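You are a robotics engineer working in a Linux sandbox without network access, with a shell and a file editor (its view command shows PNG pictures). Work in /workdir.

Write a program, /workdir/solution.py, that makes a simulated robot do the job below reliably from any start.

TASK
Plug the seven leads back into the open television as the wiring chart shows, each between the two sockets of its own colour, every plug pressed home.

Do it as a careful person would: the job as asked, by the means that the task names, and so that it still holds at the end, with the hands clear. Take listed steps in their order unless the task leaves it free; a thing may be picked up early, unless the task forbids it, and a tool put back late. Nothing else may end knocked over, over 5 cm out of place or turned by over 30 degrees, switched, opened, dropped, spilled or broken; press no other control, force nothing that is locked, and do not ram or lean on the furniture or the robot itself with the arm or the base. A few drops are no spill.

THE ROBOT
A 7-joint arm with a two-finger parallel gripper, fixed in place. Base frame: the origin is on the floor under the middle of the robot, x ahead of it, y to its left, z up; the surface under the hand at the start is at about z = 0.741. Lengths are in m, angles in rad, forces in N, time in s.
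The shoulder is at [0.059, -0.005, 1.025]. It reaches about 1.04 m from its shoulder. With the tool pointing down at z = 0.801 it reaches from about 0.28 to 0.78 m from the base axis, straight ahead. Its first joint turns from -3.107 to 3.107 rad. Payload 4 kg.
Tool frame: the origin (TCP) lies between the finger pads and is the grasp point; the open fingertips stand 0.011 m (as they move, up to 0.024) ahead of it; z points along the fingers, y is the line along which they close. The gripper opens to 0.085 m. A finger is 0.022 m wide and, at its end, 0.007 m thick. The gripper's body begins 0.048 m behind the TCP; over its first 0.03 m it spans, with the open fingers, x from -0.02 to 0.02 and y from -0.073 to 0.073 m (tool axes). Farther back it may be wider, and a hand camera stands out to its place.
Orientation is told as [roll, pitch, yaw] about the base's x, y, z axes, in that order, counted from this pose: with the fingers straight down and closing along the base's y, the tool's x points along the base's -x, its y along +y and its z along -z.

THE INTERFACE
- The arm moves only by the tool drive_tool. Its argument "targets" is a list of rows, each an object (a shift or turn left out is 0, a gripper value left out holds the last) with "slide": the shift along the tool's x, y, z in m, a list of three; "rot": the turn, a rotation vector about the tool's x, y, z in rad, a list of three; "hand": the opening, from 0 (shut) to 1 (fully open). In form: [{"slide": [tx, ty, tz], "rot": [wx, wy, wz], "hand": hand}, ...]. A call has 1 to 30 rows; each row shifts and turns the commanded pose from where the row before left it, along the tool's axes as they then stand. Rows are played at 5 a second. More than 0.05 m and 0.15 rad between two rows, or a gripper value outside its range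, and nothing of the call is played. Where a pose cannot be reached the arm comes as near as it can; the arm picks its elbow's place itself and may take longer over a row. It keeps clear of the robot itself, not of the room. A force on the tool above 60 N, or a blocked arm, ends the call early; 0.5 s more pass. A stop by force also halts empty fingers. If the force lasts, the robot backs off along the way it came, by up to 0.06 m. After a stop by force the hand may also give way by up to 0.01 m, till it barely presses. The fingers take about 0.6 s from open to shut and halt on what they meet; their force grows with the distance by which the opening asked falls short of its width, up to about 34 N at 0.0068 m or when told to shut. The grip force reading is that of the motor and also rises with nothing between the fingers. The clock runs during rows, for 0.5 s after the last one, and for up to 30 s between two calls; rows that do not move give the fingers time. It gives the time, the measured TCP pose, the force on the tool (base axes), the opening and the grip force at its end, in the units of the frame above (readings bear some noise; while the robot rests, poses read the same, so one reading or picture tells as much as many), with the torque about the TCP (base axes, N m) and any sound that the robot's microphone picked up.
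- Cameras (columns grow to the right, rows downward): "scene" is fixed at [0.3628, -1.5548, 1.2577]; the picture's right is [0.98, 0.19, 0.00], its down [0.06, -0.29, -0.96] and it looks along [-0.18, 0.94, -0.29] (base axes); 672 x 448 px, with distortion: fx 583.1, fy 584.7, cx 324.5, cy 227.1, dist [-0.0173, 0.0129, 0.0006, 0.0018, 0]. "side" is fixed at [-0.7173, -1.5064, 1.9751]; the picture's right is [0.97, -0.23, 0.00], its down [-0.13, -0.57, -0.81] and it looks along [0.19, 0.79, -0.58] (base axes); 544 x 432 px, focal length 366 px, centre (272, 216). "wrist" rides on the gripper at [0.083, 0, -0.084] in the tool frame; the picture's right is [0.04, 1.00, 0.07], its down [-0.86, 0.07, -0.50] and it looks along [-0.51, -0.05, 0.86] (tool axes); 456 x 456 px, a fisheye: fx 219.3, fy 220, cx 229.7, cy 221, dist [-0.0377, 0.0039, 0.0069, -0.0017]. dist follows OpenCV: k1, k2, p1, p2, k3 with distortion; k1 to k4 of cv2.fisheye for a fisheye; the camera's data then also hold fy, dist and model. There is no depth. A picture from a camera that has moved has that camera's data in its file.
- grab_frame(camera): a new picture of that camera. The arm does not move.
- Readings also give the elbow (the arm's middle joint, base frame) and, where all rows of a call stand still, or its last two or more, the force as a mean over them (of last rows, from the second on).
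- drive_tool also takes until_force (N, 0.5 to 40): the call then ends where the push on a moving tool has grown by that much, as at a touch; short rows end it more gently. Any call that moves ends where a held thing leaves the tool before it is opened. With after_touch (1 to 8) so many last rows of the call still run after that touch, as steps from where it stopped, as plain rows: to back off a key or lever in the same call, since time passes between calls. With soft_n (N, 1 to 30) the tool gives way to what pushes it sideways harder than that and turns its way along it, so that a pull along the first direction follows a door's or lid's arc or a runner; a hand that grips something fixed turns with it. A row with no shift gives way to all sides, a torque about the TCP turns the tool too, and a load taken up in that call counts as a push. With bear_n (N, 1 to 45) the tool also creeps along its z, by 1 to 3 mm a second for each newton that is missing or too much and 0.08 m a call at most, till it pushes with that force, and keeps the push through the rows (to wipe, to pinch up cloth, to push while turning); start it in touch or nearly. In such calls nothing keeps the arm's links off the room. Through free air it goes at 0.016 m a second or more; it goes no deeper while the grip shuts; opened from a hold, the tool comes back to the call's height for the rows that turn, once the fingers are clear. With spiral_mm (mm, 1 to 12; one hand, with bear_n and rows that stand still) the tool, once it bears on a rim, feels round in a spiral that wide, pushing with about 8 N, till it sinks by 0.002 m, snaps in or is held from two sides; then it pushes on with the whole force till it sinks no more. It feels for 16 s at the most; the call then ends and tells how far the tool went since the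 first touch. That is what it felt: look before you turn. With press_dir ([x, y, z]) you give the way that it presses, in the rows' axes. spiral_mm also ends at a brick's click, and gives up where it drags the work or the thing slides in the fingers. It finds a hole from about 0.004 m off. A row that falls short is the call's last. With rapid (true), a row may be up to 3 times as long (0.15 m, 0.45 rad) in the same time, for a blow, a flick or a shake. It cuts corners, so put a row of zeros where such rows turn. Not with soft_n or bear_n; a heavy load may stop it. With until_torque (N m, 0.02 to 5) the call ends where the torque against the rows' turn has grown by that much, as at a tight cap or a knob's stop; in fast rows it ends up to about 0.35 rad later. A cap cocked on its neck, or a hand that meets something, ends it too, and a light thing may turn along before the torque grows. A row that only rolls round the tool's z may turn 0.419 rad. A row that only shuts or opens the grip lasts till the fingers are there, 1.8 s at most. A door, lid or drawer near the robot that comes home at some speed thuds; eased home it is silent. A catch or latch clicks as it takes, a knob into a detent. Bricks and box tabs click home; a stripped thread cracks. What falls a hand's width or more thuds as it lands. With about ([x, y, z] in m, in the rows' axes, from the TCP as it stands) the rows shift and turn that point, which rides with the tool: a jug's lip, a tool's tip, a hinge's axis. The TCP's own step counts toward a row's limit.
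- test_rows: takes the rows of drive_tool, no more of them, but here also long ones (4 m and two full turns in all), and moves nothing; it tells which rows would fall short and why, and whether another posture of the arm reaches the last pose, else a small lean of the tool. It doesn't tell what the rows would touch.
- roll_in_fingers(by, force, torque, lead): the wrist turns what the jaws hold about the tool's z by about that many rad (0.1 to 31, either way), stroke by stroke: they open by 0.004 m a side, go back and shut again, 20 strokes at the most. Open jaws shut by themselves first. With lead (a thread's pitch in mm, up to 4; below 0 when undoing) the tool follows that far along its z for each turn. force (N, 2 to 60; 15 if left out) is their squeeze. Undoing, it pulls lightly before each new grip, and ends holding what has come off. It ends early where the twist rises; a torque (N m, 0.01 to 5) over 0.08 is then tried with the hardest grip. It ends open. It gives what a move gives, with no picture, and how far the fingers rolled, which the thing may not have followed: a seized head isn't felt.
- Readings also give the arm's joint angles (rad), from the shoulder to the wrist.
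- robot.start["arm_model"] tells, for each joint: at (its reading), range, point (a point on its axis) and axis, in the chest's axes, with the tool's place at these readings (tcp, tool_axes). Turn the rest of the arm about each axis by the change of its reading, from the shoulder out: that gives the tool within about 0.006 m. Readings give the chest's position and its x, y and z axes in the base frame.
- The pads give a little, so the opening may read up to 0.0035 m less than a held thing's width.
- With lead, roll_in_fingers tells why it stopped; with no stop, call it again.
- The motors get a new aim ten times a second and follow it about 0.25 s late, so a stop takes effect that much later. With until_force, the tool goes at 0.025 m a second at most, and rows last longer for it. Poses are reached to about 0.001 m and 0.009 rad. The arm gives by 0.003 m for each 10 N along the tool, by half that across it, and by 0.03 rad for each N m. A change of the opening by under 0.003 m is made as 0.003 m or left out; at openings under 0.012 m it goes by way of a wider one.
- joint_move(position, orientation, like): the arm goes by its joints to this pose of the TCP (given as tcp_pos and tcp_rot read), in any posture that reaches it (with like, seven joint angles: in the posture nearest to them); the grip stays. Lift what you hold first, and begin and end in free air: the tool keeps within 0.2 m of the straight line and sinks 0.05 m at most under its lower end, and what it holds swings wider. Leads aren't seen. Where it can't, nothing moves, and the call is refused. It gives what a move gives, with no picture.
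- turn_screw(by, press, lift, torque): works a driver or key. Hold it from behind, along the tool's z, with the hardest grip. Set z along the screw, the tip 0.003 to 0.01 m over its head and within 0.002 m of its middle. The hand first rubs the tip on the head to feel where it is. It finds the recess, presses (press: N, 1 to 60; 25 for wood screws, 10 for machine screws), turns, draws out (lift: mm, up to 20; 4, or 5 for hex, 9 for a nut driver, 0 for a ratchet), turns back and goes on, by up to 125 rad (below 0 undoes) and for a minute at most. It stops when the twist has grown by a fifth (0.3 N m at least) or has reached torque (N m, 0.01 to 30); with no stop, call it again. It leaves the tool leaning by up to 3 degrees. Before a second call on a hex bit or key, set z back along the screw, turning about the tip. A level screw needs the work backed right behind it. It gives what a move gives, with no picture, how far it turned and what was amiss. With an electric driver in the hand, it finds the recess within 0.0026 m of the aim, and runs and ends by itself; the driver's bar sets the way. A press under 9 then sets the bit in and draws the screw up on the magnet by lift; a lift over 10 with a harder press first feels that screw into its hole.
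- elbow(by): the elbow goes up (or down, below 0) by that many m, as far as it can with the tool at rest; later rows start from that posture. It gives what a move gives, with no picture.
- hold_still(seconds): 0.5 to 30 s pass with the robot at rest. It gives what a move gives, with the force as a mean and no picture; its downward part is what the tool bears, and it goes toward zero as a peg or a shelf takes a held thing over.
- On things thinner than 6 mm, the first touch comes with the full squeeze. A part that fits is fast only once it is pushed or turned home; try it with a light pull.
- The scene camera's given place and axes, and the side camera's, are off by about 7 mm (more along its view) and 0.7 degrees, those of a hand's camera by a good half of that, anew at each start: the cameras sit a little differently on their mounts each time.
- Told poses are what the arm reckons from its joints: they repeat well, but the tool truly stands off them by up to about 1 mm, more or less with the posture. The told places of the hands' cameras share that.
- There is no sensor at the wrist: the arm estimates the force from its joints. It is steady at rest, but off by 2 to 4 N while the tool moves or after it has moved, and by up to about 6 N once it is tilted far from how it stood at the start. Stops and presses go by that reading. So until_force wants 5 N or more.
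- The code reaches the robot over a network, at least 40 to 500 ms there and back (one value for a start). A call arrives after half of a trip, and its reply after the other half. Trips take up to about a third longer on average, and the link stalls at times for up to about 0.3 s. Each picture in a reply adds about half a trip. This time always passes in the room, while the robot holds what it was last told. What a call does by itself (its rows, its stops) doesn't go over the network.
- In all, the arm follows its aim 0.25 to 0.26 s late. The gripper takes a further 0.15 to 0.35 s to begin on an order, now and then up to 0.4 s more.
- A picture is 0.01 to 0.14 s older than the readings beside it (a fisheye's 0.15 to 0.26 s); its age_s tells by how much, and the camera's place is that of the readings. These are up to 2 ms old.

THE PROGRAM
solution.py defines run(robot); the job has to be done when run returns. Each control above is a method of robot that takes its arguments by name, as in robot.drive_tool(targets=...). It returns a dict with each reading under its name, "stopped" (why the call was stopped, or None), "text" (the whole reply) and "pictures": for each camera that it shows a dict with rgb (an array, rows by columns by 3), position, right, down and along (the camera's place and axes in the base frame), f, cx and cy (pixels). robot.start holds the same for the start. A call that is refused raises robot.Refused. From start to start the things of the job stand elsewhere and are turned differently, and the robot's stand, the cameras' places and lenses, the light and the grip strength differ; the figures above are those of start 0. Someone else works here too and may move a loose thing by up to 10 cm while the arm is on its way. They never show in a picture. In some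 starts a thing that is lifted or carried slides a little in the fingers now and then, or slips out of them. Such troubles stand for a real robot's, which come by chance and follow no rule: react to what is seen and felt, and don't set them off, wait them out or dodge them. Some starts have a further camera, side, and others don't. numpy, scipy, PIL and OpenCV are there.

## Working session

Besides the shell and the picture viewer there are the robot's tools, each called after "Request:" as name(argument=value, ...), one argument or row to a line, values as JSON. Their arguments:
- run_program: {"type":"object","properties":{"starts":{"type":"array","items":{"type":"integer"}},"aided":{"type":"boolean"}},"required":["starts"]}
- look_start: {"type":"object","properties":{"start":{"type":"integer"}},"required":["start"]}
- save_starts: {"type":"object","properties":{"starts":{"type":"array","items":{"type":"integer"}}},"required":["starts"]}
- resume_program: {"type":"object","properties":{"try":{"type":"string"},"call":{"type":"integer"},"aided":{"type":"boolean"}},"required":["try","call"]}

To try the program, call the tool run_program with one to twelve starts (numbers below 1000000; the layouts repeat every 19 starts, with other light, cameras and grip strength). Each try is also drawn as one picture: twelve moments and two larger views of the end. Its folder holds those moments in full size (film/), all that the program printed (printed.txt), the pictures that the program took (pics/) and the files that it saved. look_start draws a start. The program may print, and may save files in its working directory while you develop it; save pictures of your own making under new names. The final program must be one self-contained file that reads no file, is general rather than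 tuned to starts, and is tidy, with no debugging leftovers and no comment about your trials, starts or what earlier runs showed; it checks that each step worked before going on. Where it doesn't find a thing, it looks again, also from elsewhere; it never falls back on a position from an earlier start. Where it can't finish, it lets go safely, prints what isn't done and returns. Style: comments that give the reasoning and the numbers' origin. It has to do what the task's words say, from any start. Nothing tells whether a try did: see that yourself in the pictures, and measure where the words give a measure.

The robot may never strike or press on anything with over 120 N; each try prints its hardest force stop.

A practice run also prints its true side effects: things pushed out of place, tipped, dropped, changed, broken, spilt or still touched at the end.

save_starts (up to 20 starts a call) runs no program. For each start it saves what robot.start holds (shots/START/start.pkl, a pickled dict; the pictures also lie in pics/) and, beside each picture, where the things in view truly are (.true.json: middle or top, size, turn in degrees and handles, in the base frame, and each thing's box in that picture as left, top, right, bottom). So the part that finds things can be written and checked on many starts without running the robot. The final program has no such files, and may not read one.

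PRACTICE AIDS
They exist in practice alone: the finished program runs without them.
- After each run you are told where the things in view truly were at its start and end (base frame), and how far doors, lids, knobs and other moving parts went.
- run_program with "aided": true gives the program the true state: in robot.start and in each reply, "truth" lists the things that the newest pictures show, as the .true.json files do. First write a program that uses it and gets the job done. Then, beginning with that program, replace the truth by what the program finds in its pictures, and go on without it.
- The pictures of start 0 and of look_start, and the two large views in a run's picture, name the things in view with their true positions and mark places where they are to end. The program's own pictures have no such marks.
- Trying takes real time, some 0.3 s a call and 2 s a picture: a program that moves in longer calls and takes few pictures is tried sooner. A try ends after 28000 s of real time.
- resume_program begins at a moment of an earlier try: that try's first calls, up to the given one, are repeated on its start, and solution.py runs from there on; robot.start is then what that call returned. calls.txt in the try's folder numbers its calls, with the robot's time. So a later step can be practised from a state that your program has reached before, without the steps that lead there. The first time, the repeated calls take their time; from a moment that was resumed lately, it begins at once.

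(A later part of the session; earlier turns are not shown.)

```bash
cd /workdir; ls; ls runs | tail -15; for s in 19 20 21 22 23 24 25 26 8 9 10 11; do echo "--- $s"; tail -n 3 runs/012_start$s/printed.txt | cut -c1-200; grep -c "lead:" runs/012_start$s/printed.txt; done; wc -l src/*.py
```

```text
ba.py
base.py
build.py
core.py
d.py
dev.py
ed.py
lg.sh
ls.sh
mont.py
pics
pp.py
pr.py
rf.py
runs
shots
solution.py
src
src_v1
src_v2
src_v3
start0
t1.py
t10.py
t11.py
t12.py
t13.py
t14.py
t15.py
t16.py
t17.py
t18.py
t19.py
t2.py
t20.py
t21.py
t22.py
t23.py
t24.py
t25.py
t26.py
t27.py
t28.py
t3.py
t4.py
t5.py
t6.py
t7.py
t8.py
t9.py
v
011_start5
011_start6
011_start7
012_start10
012_start11
012_start19
012_start20
012_start21
012_start22
012_start23
012_start24
012_start25
012_start26
012_start8
012_start9
--- 19
All seven leads are plugged in.
END pic 162 call 913 real 2291 cpu 147
                                                                                                                                                                                                        
1
--- 20
All seven leads are plugged in.
END pic 140 call 833 real 2251 cpu 141
                                                                                                                                                                                                        
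0
--- 21
Not plugged in at both ends: green
END pic 383 call 1698 real 3817 cpu 510
                                                                                                                                                                                                        
19
--- 22
Not plugged in at both ends: yellow, brown
END pic 583 call 2322 real 4394 cpu 644
                                                                                                                                                                                                        
41
--- 23
Not plugged in at both ends: white, blue, pink, brown
END pic 536 call 2175 real 4433 cpu 655
                                                                                                                                                                                                        
34
--- 24
All seven leads are plugged in.
END pic 140 call 829 real 2231 cpu 143
                                                                                                                                                                                                        
1
--- 25
Not plugged in at both ends: yellow, blue
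END pic 455 call 1974 real 3396 cpu 328
                                                                                                                                                                                                        
25
--- 26
Not plugged in at both ends: yellow
END pic 380 call 1755 real 3616 cpu 310
                                                                                                                                                                                                        
21
--- 8
All seven leads are plugged in.
END pic 306 call 1520 real 3326 cpu 365
                                                                                                                                                                                                        
15
--- 9
All seven leads are plugged in.
END pic 311 call 1568 real 3710 cpu 264
                                                                                                                                                                                                        
6
--- 10
All seven leads are plugged in.
END pic 158 call 1020 real 2597 cpu 163
                                                                                                                                                                                                        
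1
--- 11
All seven leads are plugged in.
END pic 154 call 981 real 2344 cpu 142
                                                                                                                                                                                                        
1
   202 src/p1_model.py
   261 src/p2_scene.py
   477 src/p3_plugs.py
   199 src/p4_arm.py
   528 src/p5_plan.py
   208 src/p6_job.py
   340 src/p7_job.py
    51 src/wrap.py
    19 src/x1.py
  2285 total
```

```bash
cd /workdir; for s in 19 20 21 22 23 24 25 26 8 9 10 11; do echo "--- $s"; grep -E "lead:|Traceback" runs/012_start$s/printed.txt | cut -c1-100 | sort | uniq -c | sort -rn; done
```

```text
--- 19
      1 brown lead: its plug sits badly in the fingers
--- 20
--- 21
     13 green lead: its plug is not where it was expected
      2 green lead: the fingers closed on nothing
      2 green lead: its plug is not to be seen
      1 green lead: the lead was held back or lost on the way
      1 green lead: its plug slipped in the fingers
--- 22
     19 yellow lead: there is no way to take its plug
     11 brown lead: there is no way to take its plug
      9 brown lead: its plug is not where it was expected
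      1 yellow lead: its plug sits badly in the fingers
      1 brown lead: its plug is not to be seen
--- 23
     10 white lead: its plug is not where it was expected
      7 brown lead: the lead was held back or lost on the way
      6 brown lead: there is no way to take its plug
      5 brown lead: its plug is not where it was expected
      2 white lead: the fingers closed on nothing
      2 brown lead: the fingers closed on nothing
      1 white lead: there is no way to take its plug
      1 white lead: its plug is not to be seen
--- 24
      1 blue lead: the pads did not close flat on its plug
--- 25
     18 yellow lead: there is no way to take its plug
      6 blue lead: its plug is not to be seen
      1 blue lead: its plug is not where it was expected
--- 26
     14 yellow lead: there is no way to take its plug
      3 yellow lead: its plug sits badly in the fingers
      1 yellow lead: the arm did not get over its plug
      1 yellow lead: its plug slipped in the fingers
      1 white lead: the fingers closed on nothing
      1 blue lead: the fingers closed on nothing
--- 8
      6 white lead: its plug is not where it was expected
      5 white lead: the fingers closed on nothing
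      2 white lead: the pads did not close flat on its plug
      1 white lead: there is no way to take its plug
      1 white lead: its plug is not to be seen
--- 9
      4 yellow lead: its plug is not where it was expected
      1 pink lead: the pads did not close flat on its plug
      1 blue lead: the pads did not close flat on its plug
--- 10
      1 green lead: its plug slipped in the fingers
--- 11
      1 red lead: its plug did not snap in
```

```bash
cd /workdir; cat src/p1_model.py src/p2_scene.py
```

```text
import collections
import contextlib
import copy
import functools
import itertools

import cv2
import numpy as np
from scipy.linalg import block_diag
from scipy.optimize import least_squares, linear_sum_assignment
from scipy.spatial.transform import Rotation

MM = 1e-3
UP = np.array([0.0, 0.0, 1.0])


# ---------------------------------------------------------------------------
# Poses
# ---------------------------------------------------------------------------

def unit(v):
    return v / (np.linalg.norm(v, axis=-1, keepdims=True) + 1e-12)


def turn(rotvec):
    return Rotation.from_rotvec(rotvec).as_matrix()


def rotvec(R):
    return Rotation.from_matrix(R).as_rotvec()


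def shortest_turn(a, b):
    """The turn that takes the unit vector a to b."""
    return turn(unit(np.cross(a, b)) * np.arccos(np.clip(np.dot(a, b), -1, 1)))


def heading(angle):
    return np.array([np.cos(angle), np.sin(angle), 0.0])


def azimuth(v):
    return np.arctan2(v[1], v[0])


def wrap(angle):
    return (angle + np.pi) % (2 * np.pi) - np.pi


class Pose:
    """A rigid frame: origin p, and its axes as the columns of R."""

    def __init__(self, p, R):
        self.p, self.R = np.array(p, float), np.array(R, float)

    def out(self, points):
        return np.asarray(points) @ self.R.T + self.p

    def into(self, points):
        return (np.asarray(points) - self.p) @ self.R

    def __mul__(self, other):
        return Pose(self.out(other.p), self.R @ other.R)

    def inverse(self):
        return Pose(-self.p @ self.R, self.R.T)

    def shifted(self, by):
        return Pose(self.p + by, self.R)

    def nudged(self, x):
        """Shifted by x[:3] and turned by x[3:], both in its own axes."""
        return self * Pose(x[:3], turn(x[3:6]))

    def gap(self, other):
        """Distance and angle to another pose."""
        return np.linalg.norm(self.p - other.p), np.linalg.norm(rotvec(self.R.T @ other.R))

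    def toward(self, other, share):
        return Pose(self.p + share * (other.p - self.p),
                    self.R @ turn(share * rotvec(self.R.T @ other.R)))


# The interface counts roll, pitch and yaw from this tool orientation.
TOOL_AT_ZERO = np.diag([-1.0, 1.0, -1.0])


def tool_axes(rpy):
    return Rotation.from_euler('xyz', rpy).as_matrix() @ TOOL_AT_ZERO


def tool_rpy(R):
    return Rotation.from_matrix(R @ TOOL_AT_ZERO).as_euler('xyz')


# ---------------------------------------------------------------------------
# Shapes of the things, triangulated from wrist pictures. Where they stand is
# found anew in every run.
# ---------------------------------------------------------------------------

# Television frame: origin in the middle, level with the socket tops, x toward the chart,
# y to the left. Every socket's slot runs along y.
BENCH_Z = -40.5 * MM
SOCKETS = MM * np.array([
    (-75, -193, 0), (30, -155, 0), (-98, -45, 0), (-25, -105, 0), (-98, 35, 0), (-25, -48, 0),
    (30, 62, 0), (30, -48, 0), (112, -10, 0), (58, -100, 0), (112, 85, 0), (50, 152, 0),
    (-98, 192, 0), (-12, 152, 0)])
SOCKET_HALF, TV_HALF = MM * np.array([(10.5, 12.0), (135, 218)])

# Rough colours: they only name the sockets, whose true shades then tell the leads apart.
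COLOURS = {
    'white': (200, 200, 200), 'yellow': (200, 170, 40), 'green': (35, 110, 50),
    'red': (165, 35, 35), 'blue': (30, 65, 150), 'pink': (205, 130, 165), 'brown': (95, 60, 35)}

# The television's other parts as boxes: x from, x to, y from, y to, top (mm), rough colour.
DARK, STEEL, BOARD, ORANGE = (45, 45, 50), (170, 175, 185), (45, 105, 60), (175, 110, 55)
TV_PARTS = [
    (-135, 135, -218, 218, -15, DARK), (-127, 127, -211, 211, -15, STEEL),      # case, back plate
    (-47, 82, -175, -26, -11, BOARD), (-43, 77, 40, 175, -11, ORANGE),          # main, power board
    (97, 127, -139, 60, -11, BOARD), (-120, -50, -209, -179, -11, BOARD),       # panel, key board
    (-117, -78, -154, -72, -2, DARK), (-117, -78, 64, 146, -2, DARK),           # speakers
    (-39, -20, -165, -140, -2, STEEL), (1, 25, -115, -88, -3, DARK),            # tuner, heat sink
    (-34, -11, 97, 119, 2, DARK), (9, 34, 93, 121, 3, DARK),                    # coil, transformer
    (54, 68, 93, 120, 2, STEEL), (-28, -18, 48, 73, 1, STEEL),                  # sink, capacitors
    (63, 73, -143, -133, 1, STEEL), (63, 73, -55, -45, 1, STEEL)]               # capacitors

# The chart leans back at 60 degrees and shows the television at 0.905 of its size, the
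# drawing's middle 0.139 m up the slope. Chart frame: x up the slope from the lower edge.
CHART_SLOPE = np.radians(60)
CHART_HEIGHT, CHART_HALF_WIDTH = 0.31, 0.22
CHART_SCALE, CHART_MIDDLE = 0.905, 0.139

# Plug frame: origin in the middle of the body, x toward the metal tip, y across its width,
# z across its thickness. The tip is 8 or 12 mm wide; a black boot leads into the cord.
BODY_HALF = MM * np.array([10.0, 9.0, 6.0])
TIP_LENGTH, BOOT_LENGTH = 8 * MM, 4 * MM
CORD_LENGTH, CORD_RADIUS = 0.22, 2 * MM


def fingertip(opening):
    """How far the fingertips stand ahead of the TCP: they swing on 57 mm links."""
    return -0.032 + np.sqrt(0.0571 ** 2 - (opening / 2 - 0.0049) ** 2)


def hand_boxes(opening):
    """The hand as boxes (low corner, high corner) in the tool frame, the two pads first."""
    g, tip = opening / 2, fingertip(opening)
    finger = [((-0.011, g, tip - 0.038), (0.011, g + 0.0075, tip)),                  # pad
              ((-0.0135, g + 0.002, tip - 0.05), (0.0135, g + 0.018, tip - 0.02)),   # its carrier
              ((-0.0195, g, tip - 0.068), (0.0195, g + 0.033, tip - 0.039)),         # finger joints
              ((-0.0195, 0.006, -0.09), (0.0195, max(0.063, g + 0.033), tip - 0.066))]  # links
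    boxes = []
    for low, high in finger:
        boxes += [(low, high), ((low[0], -high[1], low[2]), (high[0], -low[1], high[2]))]
    return np.array(boxes + [
        ((-0.03, -0.04, -0.08), (0.03, 0.04, -0.063)),           # palm
        ((-0.04, -0.043, -0.16), (0.04, 0.043, -0.08)),          # body
        ((-0.056, -0.02, -0.113), (-0.03, 0.02, -0.08)),         # box on the back
        ((0.03, -0.02, -0.116), (0.1, 0.02, -0.08)),             # camera and bracket
        ((0.03, -0.045, -0.16), (0.084, 0.045, -0.131))])        # module on the wrist


def box_surface(low, high, step):
    """Points at most a step apart all over a box."""
    ticks = [np.linspace(a, b, int(np.ceil((b - a) / step)) + 1) for a, b in zip(low, high)]
    points = np.stack(np.meshgrid(*ticks, indexing='ij'), -1).reshape(-1, 3)
    return points[(np.isclose(points, low) | np.isclose(points, high)).any(1)]


def plane_grid(half_x, half_y, step):
    """Points of the plane z = 0, rows along x and columns along y, centred on the origin."""
    nx, ny = int(round(half_x / step)), int(round(half_y / step))
    x, y = np.mgrid[-nx:nx + 1, -ny:ny + 1] * step
    return np.stack([x, y, 0 * x], -1)


def tv_boxes():
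    """All of the television as boxes (low corner, high corner) in its own frame."""
    boxes = [((x0 * MM, y0 * MM, BENCH_Z), (x1 * MM, y1 * MM, top * MM))
             for x0, x1, y0, y1, top, _ in TV_PARTS]
    boxes += [((*(s[:2] - SOCKET_HALF), BENCH_Z), (*(s[:2] + SOCKET_HALF), 0)) for s in SOCKETS]
    return np.array(boxes)


TV_BOXES = tv_boxes()


def tilted(tv):
    """Whether the television leans by more than the arm's reckoning errs: it lies on a cord."""
    return np.hypot(*tv.R[2, :2]) > 0.0045


def ground_height(points, tv):
    """Height of the bench or the television under points, all in the television's frame."""
    slope = tv.R[2, :2] * tilted(tv)
    height = BENCH_Z - points[..., :2] @ slope - np.abs(slope) @ TV_HALF
    for low, high in TV_BOXES:
        over = ((points[..., :2] >= low[:2]) & (points[..., :2] <= high[:2])).all(-1)
        height = np.where(over, np.maximum(height, high[2]), height)
    return height


# ---------------------------------------------------------------------------
# Pictures, the television and the chart
# ---------------------------------------------------------------------------

class View:
    """One picture of the wrist's fisheye camera, with the hand's pose when it was taken."""

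    def __init__(self, picture, tool, opening, mount):
        self.rgb = np.asarray(picture['rgb'], np.float32)
        self.focal = np.array([picture['f'], picture.get('fy', picture['f'])])
        self.centre = np.array([picture['cx'], picture['cy']])
        self.dist = picture['dist']
        u, _, vt = np.linalg.svd(np.array([picture[k] for k in ('right', 'down', 'along')]).T)
        self.told = Pose(picture['position'], u @ vt)
        self.tool, self.opening = tool, opening
        self.camera = self.told.nudged(mount)
        self.free = self._free_pixels()
        self.striking = unlike(self.rgb, cv2.medianBlur(np.uint8(self.rgb), 61))

    def project(self, points):
        q = self.camera.into(points)
        r = np.hypot(q[..., 0], q[..., 1]) + 1e-12
        t = np.minimum(np.arctan2(r, q[..., 2]), 1.5)
        k, t2 = self.dist, t * t
        bent = t * (1 + t2 * (k[0] + t2 * (k[1] + t2 * (k[2] + t2 * k[3]))))
        return q[..., :2] * (bent / r)[..., None] * self.focal + self.centre

    def _free_pixels(self):
        """1 where the picture shows the room: inside the lens's circle and beside the hand."""
        free = np.zeros(self.rgb.shape[:2], np.uint8)
        rim = self.project(self.camera.out((np.tan(1.11), 0, 1)))       # the lens sees 130 degrees
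        cv2.circle(free, self.centre.astype(int), int(rim[0] - self.centre[0]), 1, -1)
        for low, high in hand_boxes(self.opening)[:9]:
            self._blank(free, self.tool.out(box_surface(low, high, 0.02)))
        return free.astype(np.float32)

    def _blank(self, mask, points):
        pixels = np.round(self.project(points)).astype(np.int32)
        cv2.fillConvexPoly(mask, cv2.convexHull(pixels), 0)

    def blank_chart(self, chart):
        """Leaves out the chart and its stand, tile by tile since the lens bends it."""
        tile = np.array([CHART_HEIGHT / 4, CHART_HALF_WIDTH / 3, 0])
        for corner in itertools.product(range(4), range(-3, 3), [0]):
            face = chart.out(box_surface(corner * tile, corner * tile + tile, 1))
            self._blank(self.free, np.vstack([face, face * (1, 1, 0) + chart.p * UP]))

    def sample(self, points):
        """Colours at a grid of points, and whether they are in sight."""
        pixels = self.project(points)
        return look_up(self.rgb, pixels), look_up(self.free, pixels) > 0.99


def look_up(image, pixels):
    return cv2.remap(image, pixels.astype(np.float32), None, cv2.INTER_LINEAR)


def tint(rgb):
    """Two colour ratios, which shade leaves alone, and the brightness, all as logarithms.

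    The 12 grey levels added keep the grain of dark pixels from looking like colour.
    """
    r, g, b = np.moveaxis(np.log(np.asarray(rgb, np.float32) + 12), -1, 0)
    return np.stack([(r - g) * 0.707, (r + g - 2 * b) * 0.408, (r + g + b) / 3], -1)


def pattern_of(rgb):
    """A picture made ready for matching: tints, the brightness played down as steel glares."""
    return tint(cv2.GaussianBlur(np.float32(rgb), (0, 0), 1)) * np.float32([1, 1, 0.3])


def tv_drawing(step, parts):
    """Parts of the television as seen from above, rows along x and columns along y."""
    grid = plane_grid(0.135, 0.218, step) / MM
    rgb = np.full(grid.shape, STEEL, np.float32)
    for x0, x1, y0, y1, _, colour in parts:
        rgb[((grid[..., :2] >= (x0, y0)) & (grid[..., :2] <= (x1, y1))).all(-1)] = colour
    return rgb


def plane_picture(views, points):
    """The views merged on a plane, the nearest counting most; grey where none sees it."""
    total, weights = 0.15, 0.001
    for view in views:
        rgb, seen = view.sample(points)
        weight = (seen / np.linalg.norm(points - view.camera.p, axis=-1) ** 6)[..., None]
        total, weights = total + rgb * weight, weights + weight
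    return pattern_of(total / weights)


def best_match(picture, pattern):
    """Best correlation of a pattern, and its offset in pixels from the picture's middle."""
    scores = cv2.matchTemplate(picture, pattern, cv2.TM_CCOEFF_NORMED)
    peak = np.unravel_index(scores.argmax(), scores.shape)
    return scores.max(), np.array(peak) - (np.array(scores.shape) - 1) / 2


def find_tv(views, height):
    """The television's pose to about a centimetre, anywhere in reach, or None."""
    step, middle = 5 * MM, np.array([0.5, 0.0, height])
    picture = plane_picture(views, middle - 0.012 * UP + plane_grid(0.7, 0.7, step))
    drawing, size, found = pattern_of(tv_drawing(step, TV_PARTS)), len(picture), []
    for degrees in range(-60, 61, 2):
        spin = cv2.getRotationMatrix2D((size // 2, size // 2), -degrees, 1)
        turned = cv2.warpAffine(picture, spin, (size, size), borderMode=cv2.BORDER_REFLECT)
        score, offset = best_match(turned[20:-20, 20:-20], drawing)
        R = turn(np.radians(degrees) * UP)
        found.append((score, Pose(middle + R[:, :2] @ offset * step, R)))
    # The chart shows the same shapes, but only the real thing has slots.
    for score, tv in sorted(found, key=lambda f: -f[0])[:20]:
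        DBG('tv score', score, sum(len(sight_slots(view, tv, 18 * MM)) for view in views))
        if sum(sorted(len(sight_slots(view, tv, 18 * MM)) for view in views)[-2:]) >= 7:
            return tv
    return None


def find_chart(views, tv, wiring):
    """The pose of the chart that shows this wiring, or None. The hand has to stay off it."""
    step, found = 5 * MM, []
    drawing = 0.5 * tv_drawing(step / CHART_SCALE, TV_PARTS[2:8]) + 70     # printed in pastel
    middle = (np.array(drawing.shape[:2]) - 1) / 2
    for name, (pair, _) in wiring.items():
        ends = np.round(middle + SOCKETS[pair, :2] * CHART_SCALE / step).astype(int)[:, ::-1]
        cv2.line(drawing, ends[0], ends[1], COLOURS[name])
        for end in ends:
            cv2.rectangle(drawing, end - (2, 1), end + (2, 1), COLOURS[name], -1)
    drawing = pattern_of(drawing)
    strip = plane_grid(len(drawing) // 2 * step, 0.4, step) + (CHART_MIDDLE, 0, 0)

    def try_plane(back, yaw):
        chart = tv * Pose((back, 0, BENCH_Z), turn(yaw * UP) @ turn((0, -CHART_SLOPE, 0)))
        score, offset = best_match(plane_picture(views, chart.out(strip)), drawing)
        found.append((score, back, yaw, chart.shifted(chart.R[:, 1] * offset[1] * step)))

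    for back, yaw in itertools.product(np.arange(0.14, 0.36, 0.015), np.arange(-0.4, 0.41, 0.1)):
        try_plane(back, yaw)
    _, back, yaw, _ = max(found, key=lambda f: f[0])
    for i, j in itertools.product(range(-2, 3), repeat=2):
        try_plane(back + 0.004 * i, yaw + 0.025 * j)
    score, back, yaw, chart = max(found, key=lambda f: f[0])
    DBG('chart score', score, back, yaw, tv.into(chart.p))
    return chart if score > 0.35 else None


def slot_pattern(step):
    """A socket's top: a dark slot, 6 mm by 9 to 13 mm, in a lighter block."""
    grid = np.abs(plane_grid(8 * MM, 10 * MM, step)) / MM
    slot = np.clip(3.5 - grid[..., 0], 0, 1) * np.clip((7 - grid[..., 1]) / 3, 0, 1)
    return cv2.GaussianBlur((1 - slot).astype(np.float32), (0, 0), 0.8 * MM / step)


def sight_slots(view, tv, reach):
    """(socket number, pixel) for the slots seen within reach of where they are expected."""
    step = 0.5 * MM
    pattern = slot_pattern(step)
    patch = plane_grid(8 * MM + reach, 10 * MM + reach, step)
    maps = {}
    for k, socket in enumerate(SOCKETS):
        rgb, seen = view.sample(tv.out(socket + patch))
        ray = view.camera.p - tv.out(socket)
        if seen.all() and np.linalg.norm(ray) < 0.45 and unit(ray)[2] > 0.55:
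            maps[k] = cv2.matchTemplate(rgb.max(-1), pattern, cv2.TM_CCOEFF_NORMED)
    if not maps:
        return []
    # All slots of one picture are off by nearly the same, which rules out look-alikes.
    shared = sum(cv2.GaussianBlur(np.maximum(m, 0) ** 2, (0, 0), 2) for m in maps.values())
    rows, cols = np.indices(shared.shape)
    row, col = np.unravel_index(shared.argmax(), shared.shape)
    near = np.hypot(rows - row, cols - col) * step < 4 * MM
    sightings = []
    for k, m in maps.items():
        i, j = np.unravel_index((m * near).argmax(), m.shape)
        if m[i, j] < 0.55 or min(i, j) == 0 or max(i, j) == len(m) - 1:
            continue
        peak = np.array([i + vertex(*m[i - 1:i + 2, j]), j + vertex(*m[i, j - 1:j + 2])])
        offset = np.append((peak - (len(m) - 1) / 2) * step, 0)
        sightings.append((k, view.project(tv.out(SOCKETS[k] + offset))))
    return sightings


def vertex(before, at, after):
    """Where the parabola through three samples peaks, counted from the middle one."""
    return np.clip(0.5 * (after - before) / np.maximum(2 * at - before - after, 1e-6), -1, 1)


def calibrate(views, tv):
    """Fits the television's pose and the camera's offset on its mount to the slots seen.

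    The told camera is several millimetres off, a slot forgives half of one. Views with the
    wrist turned different ways tell the two unknowns apart. Returns (tv, mount), or None.
    """
    def place(x):
        for view in views:
            view.camera = view.told.nudged(x[:6])
        return tv.nudged(x[6:])

    def misfit(x):
        slots = place(x).out(SOCKETS)
        errors = [view.project(slots[[k for k, _ in seen]]) - [pixel for _, pixel in seen]
                  for view, seen in zip(views, sightings) if seen]
        return np.append(np.concatenate(errors), 10 * x[:6])

    x = np.zeros(12)
    for reach, tolerance in ((18 * MM, 1.5), (8 * MM, 0.5), (3 * MM, 0.25)):
        fitted = place(x)
        sightings = [sight_slots(view, fitted, reach) for view in views]
        if sum(len(seen) >= 3 for seen in sightings) < 4:
            return None
        fit = least_squares(misfit, x, loss='cauchy', f_scale=tolerance, x_scale=MM)
        x = fit.x
        DBG('cal', [len(s) for s in sightings], np.median(np.abs(fit.fun)), x * 1e3)
    return (place(x), x[:6]) if np.median(np.abs(fit.fun)) < 0.4 else None


def socket_colours(views, tv):
    """Names the sockets by their colour: {name: (its two socket numbers, their tint)}."""
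    top = MM * np.array([[(x, y, 0) for x in (-7, 7.5) for y in range(-8, 9, 2)]])
    tints = []
    for socket in SOCKETS:
        samples = [view.sample(tv.out(socket + top)) for view in views]
        seen = np.array([np.median(tint(rgb[0]), 0) for rgb, free in samples if free.all()])
        # Glare only ever adds light, so the darker half of the views shows the paint itself.
        tints.append(np.median(seen[seen[:, 2] <= np.median(seen[:, 2])], 0))
    tints = np.array(tints)
    wanted = np.repeat(tint(list(COLOURS.values())), 2, axis=0)
    _, order = linear_sum_assignment((((wanted[:, None] - tints) * (1, 1, 0.4)) ** 2).sum(-1))
    return {name: (list(pair), tints[pair].mean(0))
            for name, pair in zip(COLOURS, order.reshape(-1, 2))}


def bench_tint(views, tv):
    """The bench's colour, from the strips beside the television."""
    strips = np.hstack([plane_grid(0.1, 0.06, 0.01) + (0, y, BENCH_Z) for y in (-0.32, 0.32)])
    samples = [view.sample(tv.out(strips)) for view in views]
    return np.median(tint(np.vstack([rgb[seen] for rgb, seen in samples])), 0)


def tv_shift(before, tv_before, now, tv):
    """How the television has moved, in its own frame, between two like views; or None."""
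    grid = plane_grid(0.25, 0.33, MM) + (0, 0, -0.011)
    on_tv = np.uint8((np.abs(grid[..., :2]) < (0.13, 0.21)).all(-1))
    sift, features = cv2.SIFT_create(), []
    for view, frame, mask in ((before, tv_before, on_tv), (now, tv, 1)):
        rgb, seen = view.sample(frame.out(grid))
        features.append(sift.detectAndCompute(np.uint8(rgb.mean(-1)), np.uint8(seen * mask)))
    (old, old_marks), (new, new_marks) = features
    if min(len(old), len(new)) < 10:
        return None
    pairs = np.float32([(old[a.queryIdx].pt, new[a.trainIdx].pt)
                        for a, b in cv2.BFMatcher().knnMatch(old_marks, new_marks, 2)
                        if a.distance < 0.7 * b.distance])
    if len(pairs) < 10:
        return None
    places = np.float32(pairs[..., ::-1] + grid[0, 0, :2] / MM)
    move, agree = cv2.estimateAffinePartial2D(places[:, 0].copy(), places[:, 1].copy(),
                                              ransacReprojThreshold=1.5)
    if move is None or agree.sum() < 10:
        return None
    return Pose((*(move[:, 2] * MM), 0), turn(np.arctan2(move[1, 0], move[0, 0]) * UP))
```

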